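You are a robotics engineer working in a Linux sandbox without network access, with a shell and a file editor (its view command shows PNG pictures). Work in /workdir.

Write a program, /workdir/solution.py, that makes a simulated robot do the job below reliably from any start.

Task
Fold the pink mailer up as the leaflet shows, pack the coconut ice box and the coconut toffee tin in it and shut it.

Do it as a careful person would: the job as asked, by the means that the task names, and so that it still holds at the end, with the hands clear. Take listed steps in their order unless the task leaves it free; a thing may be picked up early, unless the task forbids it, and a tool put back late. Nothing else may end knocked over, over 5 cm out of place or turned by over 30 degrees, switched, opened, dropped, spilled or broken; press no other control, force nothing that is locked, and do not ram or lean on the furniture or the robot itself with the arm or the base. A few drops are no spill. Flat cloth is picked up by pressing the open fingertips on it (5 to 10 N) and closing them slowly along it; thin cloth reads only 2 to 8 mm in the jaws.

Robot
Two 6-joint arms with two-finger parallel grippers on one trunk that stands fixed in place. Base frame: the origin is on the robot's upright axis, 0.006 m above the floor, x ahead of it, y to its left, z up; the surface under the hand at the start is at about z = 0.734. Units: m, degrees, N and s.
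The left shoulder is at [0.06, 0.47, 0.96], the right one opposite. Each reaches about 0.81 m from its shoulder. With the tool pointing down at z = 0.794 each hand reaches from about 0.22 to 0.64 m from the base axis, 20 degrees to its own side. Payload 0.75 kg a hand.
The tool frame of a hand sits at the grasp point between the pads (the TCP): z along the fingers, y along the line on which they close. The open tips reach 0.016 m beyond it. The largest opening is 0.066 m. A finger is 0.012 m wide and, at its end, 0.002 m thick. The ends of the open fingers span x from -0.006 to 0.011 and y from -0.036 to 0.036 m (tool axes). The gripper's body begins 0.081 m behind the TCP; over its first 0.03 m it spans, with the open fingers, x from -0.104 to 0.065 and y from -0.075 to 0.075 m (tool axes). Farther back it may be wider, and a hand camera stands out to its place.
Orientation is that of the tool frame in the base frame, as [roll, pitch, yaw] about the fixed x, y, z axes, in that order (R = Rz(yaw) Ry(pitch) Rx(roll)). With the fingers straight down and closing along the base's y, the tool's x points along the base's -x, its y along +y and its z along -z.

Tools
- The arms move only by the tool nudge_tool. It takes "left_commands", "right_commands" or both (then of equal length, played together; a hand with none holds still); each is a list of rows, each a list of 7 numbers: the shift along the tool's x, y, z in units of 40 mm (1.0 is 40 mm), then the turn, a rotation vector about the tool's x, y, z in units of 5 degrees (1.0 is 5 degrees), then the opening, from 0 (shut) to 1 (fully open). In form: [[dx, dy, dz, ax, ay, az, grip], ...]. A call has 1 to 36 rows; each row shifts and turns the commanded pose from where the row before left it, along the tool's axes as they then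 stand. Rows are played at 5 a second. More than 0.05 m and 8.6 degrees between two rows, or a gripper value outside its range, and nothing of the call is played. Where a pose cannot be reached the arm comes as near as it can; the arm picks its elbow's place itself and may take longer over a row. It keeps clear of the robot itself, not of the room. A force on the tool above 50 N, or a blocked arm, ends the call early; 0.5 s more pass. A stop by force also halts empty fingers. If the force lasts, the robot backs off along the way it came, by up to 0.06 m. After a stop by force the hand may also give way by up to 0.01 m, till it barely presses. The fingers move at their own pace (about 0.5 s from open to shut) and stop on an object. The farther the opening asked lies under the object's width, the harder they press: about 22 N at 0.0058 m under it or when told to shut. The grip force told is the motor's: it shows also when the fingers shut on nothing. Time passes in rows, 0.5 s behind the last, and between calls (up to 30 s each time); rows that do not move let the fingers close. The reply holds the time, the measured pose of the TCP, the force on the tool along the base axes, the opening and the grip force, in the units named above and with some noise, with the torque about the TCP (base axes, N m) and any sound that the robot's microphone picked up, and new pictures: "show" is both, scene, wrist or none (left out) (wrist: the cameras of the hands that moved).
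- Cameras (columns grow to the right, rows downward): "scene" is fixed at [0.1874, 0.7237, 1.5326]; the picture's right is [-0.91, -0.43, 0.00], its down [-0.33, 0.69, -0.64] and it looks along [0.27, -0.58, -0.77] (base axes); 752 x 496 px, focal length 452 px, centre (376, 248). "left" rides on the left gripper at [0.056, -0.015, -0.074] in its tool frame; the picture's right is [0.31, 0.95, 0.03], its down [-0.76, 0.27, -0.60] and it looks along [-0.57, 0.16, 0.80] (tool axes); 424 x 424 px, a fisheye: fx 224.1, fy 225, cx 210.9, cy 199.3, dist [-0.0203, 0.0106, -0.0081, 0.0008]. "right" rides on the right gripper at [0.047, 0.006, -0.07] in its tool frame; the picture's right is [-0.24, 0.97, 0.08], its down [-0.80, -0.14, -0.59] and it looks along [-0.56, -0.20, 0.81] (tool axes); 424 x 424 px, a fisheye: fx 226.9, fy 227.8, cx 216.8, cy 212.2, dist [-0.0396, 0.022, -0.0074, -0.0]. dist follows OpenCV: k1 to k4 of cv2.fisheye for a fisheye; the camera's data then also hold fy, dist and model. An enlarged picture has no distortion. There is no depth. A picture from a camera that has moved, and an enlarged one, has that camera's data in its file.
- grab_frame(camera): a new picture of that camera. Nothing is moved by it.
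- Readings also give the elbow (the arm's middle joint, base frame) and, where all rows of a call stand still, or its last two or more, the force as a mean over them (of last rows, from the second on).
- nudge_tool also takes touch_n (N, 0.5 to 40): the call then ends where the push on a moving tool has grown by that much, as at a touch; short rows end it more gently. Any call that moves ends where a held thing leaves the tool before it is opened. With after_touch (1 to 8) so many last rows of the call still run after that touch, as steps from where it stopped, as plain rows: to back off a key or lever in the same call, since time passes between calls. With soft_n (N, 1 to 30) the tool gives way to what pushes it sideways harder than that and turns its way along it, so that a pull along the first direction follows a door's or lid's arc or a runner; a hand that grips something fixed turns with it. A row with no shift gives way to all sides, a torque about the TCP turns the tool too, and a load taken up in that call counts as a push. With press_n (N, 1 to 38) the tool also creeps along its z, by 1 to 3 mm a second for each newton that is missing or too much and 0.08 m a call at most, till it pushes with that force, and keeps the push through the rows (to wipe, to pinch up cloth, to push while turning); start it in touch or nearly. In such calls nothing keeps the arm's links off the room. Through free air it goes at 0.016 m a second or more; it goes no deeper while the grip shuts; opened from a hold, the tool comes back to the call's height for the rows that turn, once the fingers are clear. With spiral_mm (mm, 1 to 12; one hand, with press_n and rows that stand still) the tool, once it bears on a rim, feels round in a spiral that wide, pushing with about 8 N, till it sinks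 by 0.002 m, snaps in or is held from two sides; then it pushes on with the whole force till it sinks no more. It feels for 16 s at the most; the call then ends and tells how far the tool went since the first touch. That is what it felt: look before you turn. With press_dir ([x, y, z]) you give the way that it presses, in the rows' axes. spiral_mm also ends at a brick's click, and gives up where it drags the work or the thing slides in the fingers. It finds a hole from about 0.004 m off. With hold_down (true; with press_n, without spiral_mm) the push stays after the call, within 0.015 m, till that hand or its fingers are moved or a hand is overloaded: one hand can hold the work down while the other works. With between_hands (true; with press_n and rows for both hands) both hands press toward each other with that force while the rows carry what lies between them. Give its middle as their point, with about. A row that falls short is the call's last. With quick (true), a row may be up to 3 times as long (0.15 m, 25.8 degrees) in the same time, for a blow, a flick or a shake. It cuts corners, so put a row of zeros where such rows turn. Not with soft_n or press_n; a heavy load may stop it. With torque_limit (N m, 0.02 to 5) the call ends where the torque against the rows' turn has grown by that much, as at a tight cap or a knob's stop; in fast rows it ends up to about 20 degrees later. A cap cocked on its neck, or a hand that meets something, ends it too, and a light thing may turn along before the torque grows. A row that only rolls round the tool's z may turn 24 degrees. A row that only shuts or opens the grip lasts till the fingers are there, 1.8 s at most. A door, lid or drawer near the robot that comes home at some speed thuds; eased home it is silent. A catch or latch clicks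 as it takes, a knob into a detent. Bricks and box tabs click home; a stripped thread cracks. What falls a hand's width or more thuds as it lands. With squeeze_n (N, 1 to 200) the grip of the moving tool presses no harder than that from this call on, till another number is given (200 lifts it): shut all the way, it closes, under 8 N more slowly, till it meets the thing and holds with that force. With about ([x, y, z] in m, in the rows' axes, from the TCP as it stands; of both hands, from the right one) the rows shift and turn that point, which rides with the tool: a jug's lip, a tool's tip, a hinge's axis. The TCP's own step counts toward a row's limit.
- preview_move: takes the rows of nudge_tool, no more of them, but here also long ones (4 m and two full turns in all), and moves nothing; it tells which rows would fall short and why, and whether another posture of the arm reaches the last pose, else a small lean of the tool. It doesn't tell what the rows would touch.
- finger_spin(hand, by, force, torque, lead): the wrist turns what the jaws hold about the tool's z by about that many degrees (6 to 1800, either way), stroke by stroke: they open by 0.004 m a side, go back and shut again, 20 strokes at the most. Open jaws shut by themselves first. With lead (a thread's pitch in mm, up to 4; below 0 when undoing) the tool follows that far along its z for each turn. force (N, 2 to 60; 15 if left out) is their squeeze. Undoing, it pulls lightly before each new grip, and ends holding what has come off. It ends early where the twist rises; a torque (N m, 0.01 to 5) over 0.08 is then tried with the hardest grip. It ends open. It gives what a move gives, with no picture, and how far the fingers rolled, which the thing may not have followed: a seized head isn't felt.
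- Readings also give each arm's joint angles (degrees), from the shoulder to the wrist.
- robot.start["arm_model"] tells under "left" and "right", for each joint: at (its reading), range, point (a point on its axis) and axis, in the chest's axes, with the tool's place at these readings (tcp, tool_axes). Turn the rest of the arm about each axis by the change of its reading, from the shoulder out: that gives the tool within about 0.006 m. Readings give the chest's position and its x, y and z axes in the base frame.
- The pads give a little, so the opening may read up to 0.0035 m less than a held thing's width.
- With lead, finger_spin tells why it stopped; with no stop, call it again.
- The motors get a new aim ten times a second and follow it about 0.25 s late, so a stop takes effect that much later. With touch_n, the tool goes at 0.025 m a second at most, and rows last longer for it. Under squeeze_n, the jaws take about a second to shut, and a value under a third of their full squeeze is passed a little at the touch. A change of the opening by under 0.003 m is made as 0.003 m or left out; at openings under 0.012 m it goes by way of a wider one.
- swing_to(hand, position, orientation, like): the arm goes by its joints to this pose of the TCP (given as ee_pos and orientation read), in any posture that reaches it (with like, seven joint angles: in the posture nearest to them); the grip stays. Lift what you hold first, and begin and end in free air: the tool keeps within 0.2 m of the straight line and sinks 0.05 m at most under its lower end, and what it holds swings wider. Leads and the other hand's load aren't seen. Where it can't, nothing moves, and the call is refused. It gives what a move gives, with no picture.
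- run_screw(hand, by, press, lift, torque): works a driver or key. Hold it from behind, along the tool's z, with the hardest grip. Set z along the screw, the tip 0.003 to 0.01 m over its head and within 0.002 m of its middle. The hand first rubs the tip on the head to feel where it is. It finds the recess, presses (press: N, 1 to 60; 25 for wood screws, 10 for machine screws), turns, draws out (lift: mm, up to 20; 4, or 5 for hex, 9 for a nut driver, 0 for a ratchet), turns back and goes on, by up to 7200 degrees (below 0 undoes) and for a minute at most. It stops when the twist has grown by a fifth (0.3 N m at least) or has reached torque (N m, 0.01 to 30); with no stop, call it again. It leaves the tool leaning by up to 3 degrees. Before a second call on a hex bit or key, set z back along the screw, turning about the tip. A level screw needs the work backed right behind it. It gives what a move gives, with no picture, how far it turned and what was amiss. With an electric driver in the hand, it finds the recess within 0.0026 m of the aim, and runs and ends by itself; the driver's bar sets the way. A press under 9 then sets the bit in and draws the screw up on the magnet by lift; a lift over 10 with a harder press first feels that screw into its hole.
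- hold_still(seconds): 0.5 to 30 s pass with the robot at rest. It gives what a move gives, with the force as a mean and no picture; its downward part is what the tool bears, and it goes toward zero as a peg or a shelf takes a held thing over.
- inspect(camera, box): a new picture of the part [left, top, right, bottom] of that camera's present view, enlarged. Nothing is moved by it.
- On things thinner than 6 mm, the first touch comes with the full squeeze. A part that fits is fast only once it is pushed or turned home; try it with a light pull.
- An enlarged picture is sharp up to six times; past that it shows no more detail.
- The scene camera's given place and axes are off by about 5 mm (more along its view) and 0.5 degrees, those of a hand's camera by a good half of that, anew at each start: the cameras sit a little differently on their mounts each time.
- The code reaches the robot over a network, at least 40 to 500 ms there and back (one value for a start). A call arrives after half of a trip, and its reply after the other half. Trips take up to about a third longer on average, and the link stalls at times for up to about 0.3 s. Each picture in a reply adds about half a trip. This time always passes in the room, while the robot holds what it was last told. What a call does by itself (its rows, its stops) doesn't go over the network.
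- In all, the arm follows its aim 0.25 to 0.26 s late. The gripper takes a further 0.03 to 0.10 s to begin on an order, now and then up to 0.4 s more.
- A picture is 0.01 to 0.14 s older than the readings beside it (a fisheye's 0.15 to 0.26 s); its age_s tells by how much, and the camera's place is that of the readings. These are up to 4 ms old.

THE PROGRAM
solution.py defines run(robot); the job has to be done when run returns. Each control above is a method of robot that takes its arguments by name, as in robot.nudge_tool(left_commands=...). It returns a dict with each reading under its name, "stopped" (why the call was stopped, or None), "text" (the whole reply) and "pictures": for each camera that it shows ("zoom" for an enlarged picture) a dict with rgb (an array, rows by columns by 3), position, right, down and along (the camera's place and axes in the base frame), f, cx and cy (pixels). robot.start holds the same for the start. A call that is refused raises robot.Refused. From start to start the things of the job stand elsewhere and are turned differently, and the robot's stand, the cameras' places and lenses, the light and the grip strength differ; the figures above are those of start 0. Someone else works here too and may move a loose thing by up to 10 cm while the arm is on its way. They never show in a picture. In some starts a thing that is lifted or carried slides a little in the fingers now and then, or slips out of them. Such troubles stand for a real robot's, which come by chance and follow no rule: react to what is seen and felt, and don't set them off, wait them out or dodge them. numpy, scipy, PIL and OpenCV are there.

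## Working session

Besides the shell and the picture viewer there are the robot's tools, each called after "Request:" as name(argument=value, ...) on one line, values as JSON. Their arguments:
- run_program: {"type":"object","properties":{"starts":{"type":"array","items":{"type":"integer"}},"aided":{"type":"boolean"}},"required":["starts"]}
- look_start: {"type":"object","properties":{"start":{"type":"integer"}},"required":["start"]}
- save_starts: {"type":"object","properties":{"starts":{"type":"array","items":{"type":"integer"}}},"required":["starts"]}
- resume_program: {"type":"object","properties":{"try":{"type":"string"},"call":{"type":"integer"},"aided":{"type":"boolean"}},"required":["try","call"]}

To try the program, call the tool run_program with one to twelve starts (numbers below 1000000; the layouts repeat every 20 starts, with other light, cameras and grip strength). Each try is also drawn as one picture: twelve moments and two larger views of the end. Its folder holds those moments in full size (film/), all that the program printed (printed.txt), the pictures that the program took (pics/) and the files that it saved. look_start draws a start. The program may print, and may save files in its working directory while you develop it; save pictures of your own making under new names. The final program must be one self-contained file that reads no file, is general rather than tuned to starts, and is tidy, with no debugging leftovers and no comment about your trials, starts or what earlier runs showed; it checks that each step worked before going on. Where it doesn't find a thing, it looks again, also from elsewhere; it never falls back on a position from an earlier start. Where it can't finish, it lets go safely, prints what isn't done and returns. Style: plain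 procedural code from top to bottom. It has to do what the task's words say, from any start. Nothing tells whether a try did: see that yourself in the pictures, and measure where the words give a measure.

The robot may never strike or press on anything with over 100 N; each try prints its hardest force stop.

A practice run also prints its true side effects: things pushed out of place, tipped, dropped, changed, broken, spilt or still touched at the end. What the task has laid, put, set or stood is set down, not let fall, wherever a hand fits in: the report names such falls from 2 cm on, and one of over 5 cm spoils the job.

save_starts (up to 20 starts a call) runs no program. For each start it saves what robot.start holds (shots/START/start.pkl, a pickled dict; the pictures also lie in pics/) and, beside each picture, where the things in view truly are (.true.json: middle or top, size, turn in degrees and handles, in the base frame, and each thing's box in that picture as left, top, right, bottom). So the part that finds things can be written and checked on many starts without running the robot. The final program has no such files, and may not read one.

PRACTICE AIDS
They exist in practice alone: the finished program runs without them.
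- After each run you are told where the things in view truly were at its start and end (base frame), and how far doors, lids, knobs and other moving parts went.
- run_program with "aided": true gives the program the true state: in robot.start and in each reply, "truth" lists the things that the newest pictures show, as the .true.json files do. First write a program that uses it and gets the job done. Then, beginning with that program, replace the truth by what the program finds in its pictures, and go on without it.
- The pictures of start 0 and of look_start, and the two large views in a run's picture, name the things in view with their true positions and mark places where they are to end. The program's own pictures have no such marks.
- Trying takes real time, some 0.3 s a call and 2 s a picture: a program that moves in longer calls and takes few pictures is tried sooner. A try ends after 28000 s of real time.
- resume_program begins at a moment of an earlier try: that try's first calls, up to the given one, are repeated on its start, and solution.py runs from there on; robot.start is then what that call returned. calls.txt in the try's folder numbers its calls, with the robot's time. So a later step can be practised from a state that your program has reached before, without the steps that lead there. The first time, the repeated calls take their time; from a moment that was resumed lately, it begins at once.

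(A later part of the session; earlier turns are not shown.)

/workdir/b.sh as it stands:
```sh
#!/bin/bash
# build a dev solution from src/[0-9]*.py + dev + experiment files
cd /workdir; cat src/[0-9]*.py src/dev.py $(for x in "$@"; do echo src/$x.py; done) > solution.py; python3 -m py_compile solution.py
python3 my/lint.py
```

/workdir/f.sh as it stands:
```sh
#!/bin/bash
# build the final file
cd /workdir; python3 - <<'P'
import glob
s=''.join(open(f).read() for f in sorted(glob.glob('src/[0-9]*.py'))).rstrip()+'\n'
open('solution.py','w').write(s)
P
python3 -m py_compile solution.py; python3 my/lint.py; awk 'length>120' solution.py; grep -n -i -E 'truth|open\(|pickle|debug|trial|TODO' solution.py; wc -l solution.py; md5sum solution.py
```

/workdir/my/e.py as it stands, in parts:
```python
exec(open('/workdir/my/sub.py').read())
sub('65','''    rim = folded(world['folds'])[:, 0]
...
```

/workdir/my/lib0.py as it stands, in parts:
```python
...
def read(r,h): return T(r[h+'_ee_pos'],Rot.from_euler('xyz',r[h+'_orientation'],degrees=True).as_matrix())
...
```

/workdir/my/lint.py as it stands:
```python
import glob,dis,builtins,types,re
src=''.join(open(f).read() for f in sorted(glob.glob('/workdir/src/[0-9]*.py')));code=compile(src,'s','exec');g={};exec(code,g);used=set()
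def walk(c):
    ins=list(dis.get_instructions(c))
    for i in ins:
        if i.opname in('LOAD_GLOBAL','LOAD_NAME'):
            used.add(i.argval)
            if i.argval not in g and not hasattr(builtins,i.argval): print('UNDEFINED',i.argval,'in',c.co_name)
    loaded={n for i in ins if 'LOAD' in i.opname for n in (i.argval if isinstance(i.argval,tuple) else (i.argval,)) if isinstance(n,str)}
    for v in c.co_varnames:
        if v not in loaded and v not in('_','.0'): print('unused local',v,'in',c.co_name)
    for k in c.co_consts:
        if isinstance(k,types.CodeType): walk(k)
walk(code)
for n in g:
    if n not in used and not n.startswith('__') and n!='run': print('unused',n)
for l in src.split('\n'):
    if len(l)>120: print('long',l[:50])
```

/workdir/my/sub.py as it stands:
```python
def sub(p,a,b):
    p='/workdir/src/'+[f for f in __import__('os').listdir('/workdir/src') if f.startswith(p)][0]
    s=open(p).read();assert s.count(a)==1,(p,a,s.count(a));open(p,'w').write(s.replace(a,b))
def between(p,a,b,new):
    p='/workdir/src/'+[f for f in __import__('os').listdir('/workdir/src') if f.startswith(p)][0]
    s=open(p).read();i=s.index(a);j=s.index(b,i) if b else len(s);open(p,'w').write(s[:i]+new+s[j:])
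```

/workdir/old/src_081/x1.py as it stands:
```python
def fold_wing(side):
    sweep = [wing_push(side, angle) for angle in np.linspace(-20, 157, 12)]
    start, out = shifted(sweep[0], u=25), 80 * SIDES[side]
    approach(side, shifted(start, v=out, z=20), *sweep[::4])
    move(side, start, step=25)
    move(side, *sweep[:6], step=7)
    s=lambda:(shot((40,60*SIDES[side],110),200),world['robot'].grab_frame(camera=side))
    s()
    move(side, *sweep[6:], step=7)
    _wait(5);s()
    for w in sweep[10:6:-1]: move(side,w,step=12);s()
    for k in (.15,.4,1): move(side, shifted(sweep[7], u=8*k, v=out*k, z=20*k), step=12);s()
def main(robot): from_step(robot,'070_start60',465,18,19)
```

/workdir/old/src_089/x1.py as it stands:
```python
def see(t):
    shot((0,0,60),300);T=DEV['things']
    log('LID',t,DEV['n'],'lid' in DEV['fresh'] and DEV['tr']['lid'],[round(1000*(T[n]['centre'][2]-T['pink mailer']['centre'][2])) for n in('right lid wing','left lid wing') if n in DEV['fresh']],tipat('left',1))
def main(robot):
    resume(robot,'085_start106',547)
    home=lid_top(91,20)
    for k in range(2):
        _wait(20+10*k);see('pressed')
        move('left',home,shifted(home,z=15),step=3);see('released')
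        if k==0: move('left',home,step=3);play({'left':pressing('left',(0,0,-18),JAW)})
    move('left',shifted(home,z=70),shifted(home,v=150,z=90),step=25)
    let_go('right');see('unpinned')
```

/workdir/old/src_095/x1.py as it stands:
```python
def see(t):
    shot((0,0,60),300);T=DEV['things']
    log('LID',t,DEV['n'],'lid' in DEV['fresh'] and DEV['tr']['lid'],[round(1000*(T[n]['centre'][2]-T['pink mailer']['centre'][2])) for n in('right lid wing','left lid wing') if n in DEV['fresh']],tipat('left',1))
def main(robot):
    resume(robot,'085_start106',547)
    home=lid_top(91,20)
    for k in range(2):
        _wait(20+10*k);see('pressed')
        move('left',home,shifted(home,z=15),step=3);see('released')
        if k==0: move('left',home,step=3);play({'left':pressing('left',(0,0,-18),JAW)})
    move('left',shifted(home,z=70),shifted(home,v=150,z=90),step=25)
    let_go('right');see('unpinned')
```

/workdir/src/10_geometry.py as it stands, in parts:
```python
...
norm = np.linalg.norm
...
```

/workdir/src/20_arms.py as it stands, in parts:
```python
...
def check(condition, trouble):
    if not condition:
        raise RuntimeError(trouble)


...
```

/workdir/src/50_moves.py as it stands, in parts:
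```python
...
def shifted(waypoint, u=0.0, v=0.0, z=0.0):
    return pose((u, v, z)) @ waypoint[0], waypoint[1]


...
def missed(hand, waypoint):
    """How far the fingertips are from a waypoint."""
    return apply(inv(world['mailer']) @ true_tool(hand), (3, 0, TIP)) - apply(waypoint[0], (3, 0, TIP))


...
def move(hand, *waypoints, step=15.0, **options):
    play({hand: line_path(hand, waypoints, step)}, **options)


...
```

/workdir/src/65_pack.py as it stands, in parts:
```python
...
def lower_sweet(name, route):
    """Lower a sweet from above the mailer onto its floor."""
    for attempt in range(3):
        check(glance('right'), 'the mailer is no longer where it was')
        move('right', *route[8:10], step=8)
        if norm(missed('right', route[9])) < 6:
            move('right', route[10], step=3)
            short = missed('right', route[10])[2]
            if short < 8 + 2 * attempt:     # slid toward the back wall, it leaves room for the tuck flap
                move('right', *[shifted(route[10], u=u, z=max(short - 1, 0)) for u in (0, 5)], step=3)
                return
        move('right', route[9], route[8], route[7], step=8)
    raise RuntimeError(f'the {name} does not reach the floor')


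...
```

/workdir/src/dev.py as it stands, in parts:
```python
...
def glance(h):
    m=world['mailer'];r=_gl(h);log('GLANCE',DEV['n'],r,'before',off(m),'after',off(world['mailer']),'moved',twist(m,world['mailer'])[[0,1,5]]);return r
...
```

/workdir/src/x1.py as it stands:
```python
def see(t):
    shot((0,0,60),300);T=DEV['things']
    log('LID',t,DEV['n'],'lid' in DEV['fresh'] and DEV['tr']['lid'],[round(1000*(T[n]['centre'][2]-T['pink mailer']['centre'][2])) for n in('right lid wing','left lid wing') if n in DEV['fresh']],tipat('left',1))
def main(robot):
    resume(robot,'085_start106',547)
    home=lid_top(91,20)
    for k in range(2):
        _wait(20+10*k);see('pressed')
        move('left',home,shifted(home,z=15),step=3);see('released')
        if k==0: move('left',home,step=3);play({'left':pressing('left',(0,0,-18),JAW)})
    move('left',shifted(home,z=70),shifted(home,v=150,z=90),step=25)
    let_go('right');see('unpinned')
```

View /workdir/my/a.png

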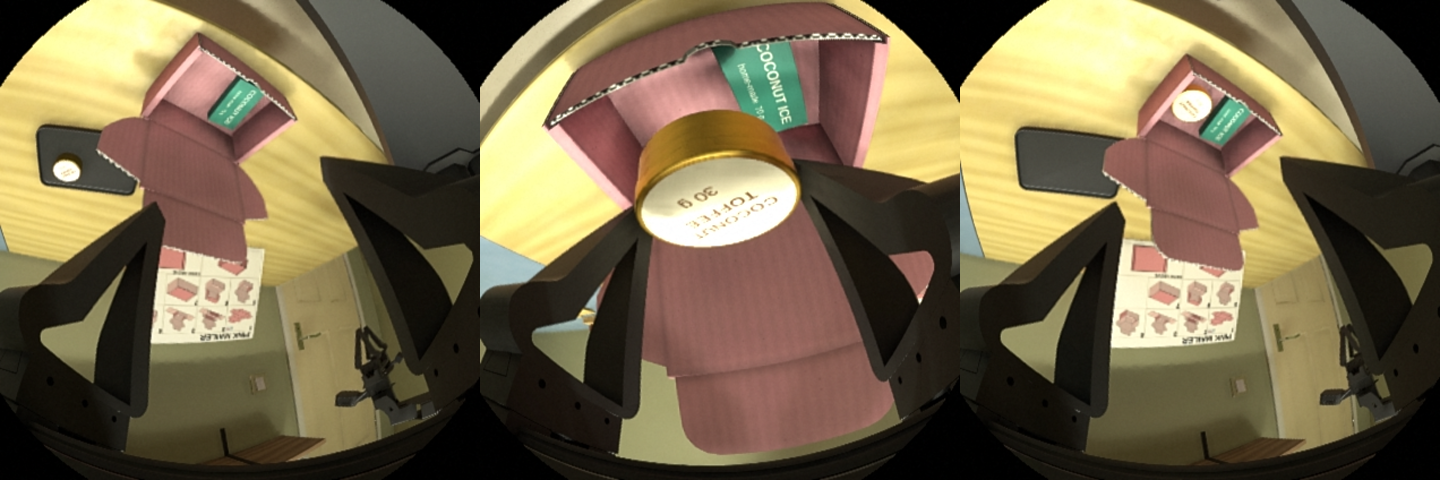

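```bash
cd /workdir && python3 - <<'E'
exec(open('/workdir/my/sub.py').read())
sub('65','''    """Lower a sweet from above the mailer onto its floor."""
    for attempt in range(3):
        check(glance('right'), 'the mailer is no longer where it was')
        move('right', *route[8:10], step=8)
        if norm(missed('right', route[9])) < 6:
            move('right', route[10], step=3)
            short = missed('right', route[10])[2]
            if short < 8 + 2 * attempt:     # slid toward the back wall, it leaves room for the tuck flap
                move('right', *[shifted(route[10], u=u, z=max(short - 1, 0)) for u in (0, 5)], step=3)
                return
        move('right', route[9], route[8], route[7], step=8)
''','''    """Lower a sweet from above the mailer onto its floor; if it stops short, it is tried farther from the other."""
    near, down = route[9:]
    for attempt in range(3):
        check(glance('right'), 'the mailer is no longer where it was')
        move('right', route[8], near, step=8)
        if norm(missed('right', near)) < 6:
            move('right', down, step=3)
            short = missed('right', down)[2]
            if short < 8 + 3 * attempt:     # slid toward the back wall, it leaves room for the tuck flap
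                move('right', *[shifted(down, u=u, z=max(short - 1, 0)) for u in (0, 5)], step=3)
                return
            near, down = [shifted(waypoint, v=-3 * (name == 'toffee tin')) for waypoint in (near, down)]
        move('right', near, route[8], route[7], step=8)
''')
E
echo "def main(robot): from_step(robot,'095_start2062',387,16,17)" > src/x1.py; ./b.sh x1
```

```text
(no output)
```

Request:
resume_program(try="095_start2062", call=387, aided=true)

```text
start 2062: the program ran to its end; ended at 775 s after 46 calls; force stops 0; side effects: none; picture: runs/096_start2062/film.png
truly, at the start (base frame, m): pink mailer middle [0.4, 0.257, 0.747], turned -47.0 degrees; coconut ice box middle [0.564, 0.02, 0.759], turned 59.0 degrees; pink mailer inside top [0.403, 0.259, 0.748], turned -47.0 degrees; coconut toffee tin middle [0.608, -0.065, 0.76], turned -32.0 degrees; pink mailer left back ear middle [0.392, 0.393, 0.747], turned to 0.0 degrees (shut 90.0, open 0.0); pink mailer left outer wall middle [0.322, 0.341, 0.747], turned to -0.0 degrees (shut 90.0, open 0.0); pink mailer left wall top middle [0.298, 0.366, 0.747], turned to 0.0 degrees (shut 90.0, open 0.0); pink mailer left inner wall middle [0.275, 0.391, 0.747], turned to 0.0 degrees (shut 90.0, open 0.0); pink mailer back wall middle [0.465, 0.317, 0.747], turned to -0.0 degrees (shut 90.0, open 0.0); pink mailer left lid wing middle [0.463, 0.446, 0.747], turned to 0.0 degrees (shut 90.0, open 0.0); pink mailer left front ear middle [0.265, 0.274, 0.747], turned to -0.0 degrees (shut 90.0, open 0.0); pink mailer lid middle [0.528, 0.376, 0.747], turned to -0.0 degrees (shut 90.0, open 0.0); pink mailer front wall middle [0.336, 0.197, 0.747], turned to 0.0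 degrees (shut 90.0, open 0.0); pink mailer right back ear middle [0.535, 0.239, 0.747], turned to 0.0 degrees (shut 90.0, open 0.0); pink mailer tuck flap middle [0.588, 0.432, 0.747], turned to -0.0 degrees (shut 90.0, open 0.0); pink mailer right lid wing middle [0.593, 0.306, 0.747], turned to 0.0 degrees (shut 90.0, open 0.0)
truly, at the end (base frame, m): pink mailer middle [0.35, 0.065, 0.747], turned -84.0 degrees; coconut ice box middle [0.344, 0.099, 0.758], turned 14.0 degrees; pink mailer inside top [0.354, 0.065, 0.748], turned -84.0 degrees; coconut toffee tin middle [0.353, 0.032, 0.758], turned -66.0 degrees; pink mailer tuck flap middle [0.407, 0.071, 0.947], turned to -0.0 degrees (shut 90.0, open 0.0); pink mailer right lid wing middle [0.417, -0.024, 0.865], turned to 1.3 degrees (shut 90.0, open 0.0); pink mailer right wall top middle [0.359, -0.015, 0.81], turned to 92.8 degrees (shut 90.0, open 0.0); pink mailer lid middle [0.407, 0.071, 0.865], turned to 0.4 degrees (shut 90.0, open 0.0); pink mailer right front ear middle [0.328, -0.018, 0.777], turned to 89.5 degrees (shut 90.0, open 0.0); pink mailer right outer wall middle [0.359, -0.018, 0.779], turned to 89.6 degrees (shut 90.0, open 0.0); pink mailer right inner wall middle [0.358, -0.011, 0.778], turned to 86.6 degrees (shut 90.0, open 0.0); pink mailer front wall middle [0.294, 0.058, 0.778], turned to 89.8 degrees (shut 90.0, open 0.0); pink mailer left lid wing middle [0.396, 0.166, 0.865], turned to 0.0 degrees (shut 90.0, open 0.0); pink mailer left wall top middle [0.341, 0.144, 0.81], turned to 92.8 degrees (shut 90.0, open 0.0); pink mailer back wall middle [0.406, 0.071, 0.778], turned to 89.5 degrees (shut 90.0, open 0.0); pink mailer left front ear middle [0.31, 0.141, 0.777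], turned to 89.5 degrees (shut 90.0, open 0.0)
truly, parts that move: pink mailer left back ear turns from 90 (shut) to 0 (open) degrees: 0 at the start, -36.5 to 158.7 on the way, 89.5 at the end; pink mailer left outer wall turns from 90 (shut) to 0 (open) degrees: -0 at the start, -0 to 90.4 on the way, 89.6 at the end; pink mailer left wall top turns from 90 (shut) to 0 (open) degrees: 0 at the start, -0.1 to 99.3 on the way, 92.8 at the end; pink mailer left inner wall turns from 90 (shut) to 0 (open) degrees: 0 at the start, 0 to 113.7 on the way, 86.5 at the end; pink mailer back wall turns from 90 (shut) to 0 (open) degrees: -0 at the start, -0.2 to 146.6 on the way, 89.5 at the end; pink mailer left lid wing turns from 90 (shut) to 0 (open) degrees: 0 at the start, 0 to 0 on the way, 0 at the end; pink mailer left front ear turns from 90 (shut) to 0 (open) degrees: -0 at the start, -39.3 to 160.3 on the way, 89.5 at the end; pink mailer lid turns from 90 (shut) to 0 (open) degrees: -0 at the start, -0 to 1.6 on the way, 0.4 at the end
```

```bash
cd /workdir && d=$(ls -d runs/* | tail -1); echo $d; grep -E "STEP|FIND|GLANCE|TROUBLE|lower_sweet|loosen|!" $d/log.txt | sed -E 's/ \[[-0-9 ]+\]$//; s/  +/ /g' | cut -c1-150; echo; grep -E "^(LOOK|STEP)" runs/095_start2091/log.txt | tail -18 | sed -E 's/  +/ /g'; grep -B1 -A2 'FIND.*None' runs/095_start110/log.txt | cut -c1-140
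```

```text
runs/096_start2062
STEP 16 at 387 pack the coconut toffee tin
FIND 395 tray [589.7 -33.1 755.2] in mailer [ 231.4 -110.4] turn -75 w 157.8 q 1.00
FIND 398 toffee tin [614.7 -65.5 765.7] in mailer [ 253.4 -144.9] turn -5 w 58.9 q 1.00
FIND 402 toffee tin [614.6 -65.6 765.7] in mailer [ 253.4 -145. ] turn -5 w 59.7 q 0.72
GLANCE 410 True before [0.5 1.2 0.3] after [-0.1 1.5 0. ] moved [-0.6 0.3 -0.2]
411 739s lower_sweet r [ 2. -25.3 32. ] err [-1.5 -0.9 -0.8] F [-4 -8 0] w56.8
412 741s lower_sweet r [ 2. -26.3 18. ] err [ 1.6 3.3 12.2] F [-4 -6 13] w56.5
413 744s lower_sweet r [-20. -12. 110.] err [-0.9 0.4 -0.6] F [ 1 0 -4] w56.8
GLANCE 415 True before [-3.1 -2.5 0. ] after [-0.6 1.3 0.2] moved [2.5 3.8 0.2]
416 749s lower_sweet r [ 2. -28.3 32. ] err [-0.2 0.1 -1.3] F [-4 -9 2] w56.8
417 750s lower_sweet r [ 2. -29.3 18. ] err [ 2.5 5.1 11.2] F [ 0 3 10] w56.5
418 754s lower_sweet r [-20. -12. 110.] err [ 0. -0.1 -0.1] F [ 1 1 -3] w56.8
GLANCE 420 True before [-2.6 -2.7 -0.8] after [-0.3 0.4 -0.5] moved [2.3 3.1 0.3]
421 758s lower_sweet r [ 2. -31.3 32. ] err [-0.8 -0.6 -1.1] F [-4 -9 1] w56.8
422 760s lower_sweet r [ 2. -32.3 18. ] err [0.4 1.3 5.1] F [-3 -5 7] w56.5
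423 761s lower_sweet r [ 7. -32.3 22.1] err [-0.6 -0.2 -1.1] F [ -5 -10 1] w56.8
424 764s loosen r [ 7. -32.3 22.1] err [-0.3 -0.2 -0.6] F [1 3 5] w64.8
FIND 433 toffee tin [359.4 32.1 765.7] in mailer [ -0.8 -33.9] turn -6 w 59.7 q 0.89

LOOK 418 [345.2 55. 4.4] moved [ 0.3 3.4 -0.1] off [ 0.7 0.6 -0.4] 145 0.92 back=89
STEP 17 at 421 fold the tuck flap
LOOK 424 [346.2 53.3 4. ] moved [ 1. -1.7 -0.4] off [ 1.7 -1. -0.7] 151 0.85 back=90
LOOK 431 [389.3 81.6 4. ] moved [-0.7 1.6 -1. ] off [0.7 1.4 0.3] 139 0.94 back=89 tuck=2
LOOK 445 [391.7 82.5 4.3] moved [2.5 0.9 0.3] off [ 1.2 0.3 -0.4] 123 0.92 back=89 tuck=60
STEP 18 at 445 fold the right wing in
LOOK 448 [391.7 82.5 4.4] moved [-0.1 -0. 0. ] off [ 1.1 0.3 -0.4] 120 0.92 RW=1 back=89
LOOK 474 [393.4 83. 6. ] moved [1.7 0.5 1.7] off [ 0.8 -0.1 -0.7] 107 0.84 RW=100 back=90
STEP 19 at 474 fold the left wing in
LOOK 478 [393.3 84. 6.1] moved [-0.1 1. 0.1] off [ 0.7 0.9 -0.6] 122 0.91 back=89
LOOK 484 [394.7 83.5 6.3] moved [ 1.4 -0.5 0.1] off [ 1.1 -0.6 0.5] 95 0.63 LW=-0 back=89
LOOK 487 [394.7 83.3 5.4] moved [ 1.4 -0.7 -0.7] off [ 1.1 -0.9 -0.3] 100 0.67 tuck=58 LBE=92 LFE=92 LI=95 back=90 LT=85 LW=0 LO=89 lid=-1 front=87
LOOK 511 [397.4 80.9 4.7] moved [ 2.8 -2.4 -0.8] off [ 1.8 -1.2 -0.1] 89 0.69 LW=90 back=90
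LOOK 514 [397.9 80.1 3.9] moved [ 3.3 -3.2 -1.6] off [ 2.4 -2.1 -0.9] 99 0.76 tuck=60 LBE=92 LFE=92 LI=95 back=89 LT=85 LW=85 LO=87 lid=1 front=86
STEP 20 at 514 shut the lid
LOOK 518 [396.6 82.6 4.3] moved [-1.4 2.5 0.4] off [ 1. 0.4 -0.5] 122 0.91 lid=0 back=90 tuck=58
LOOK 525 [397.7 82.3 4.2] moved [ 1.2 -0.2 -0. ] off [ 2.1 0.2 -0.5] 118 0.78 lid=1 back=89 tuck=58
LOOK 541 [397.3 82.3 4.5] moved [-0.4 -0.1 0.3] off [ 1.7 1.1 -0.2] 125 0.93 lid=90 back=89 tuck=90
STEP 1 at 58 find the tray
FIND 61 tray None
FIND 64 tray [ 299.4 -349.1  753.9] in mailer [ 127.4 -396.9] turn -4 w 142.8 q 0.84
FIND 67 tray [ 299.8 -349.4  753.9] in mailer [ 127.9 -397. ] turn -4 w 142.8 q 1.00
```

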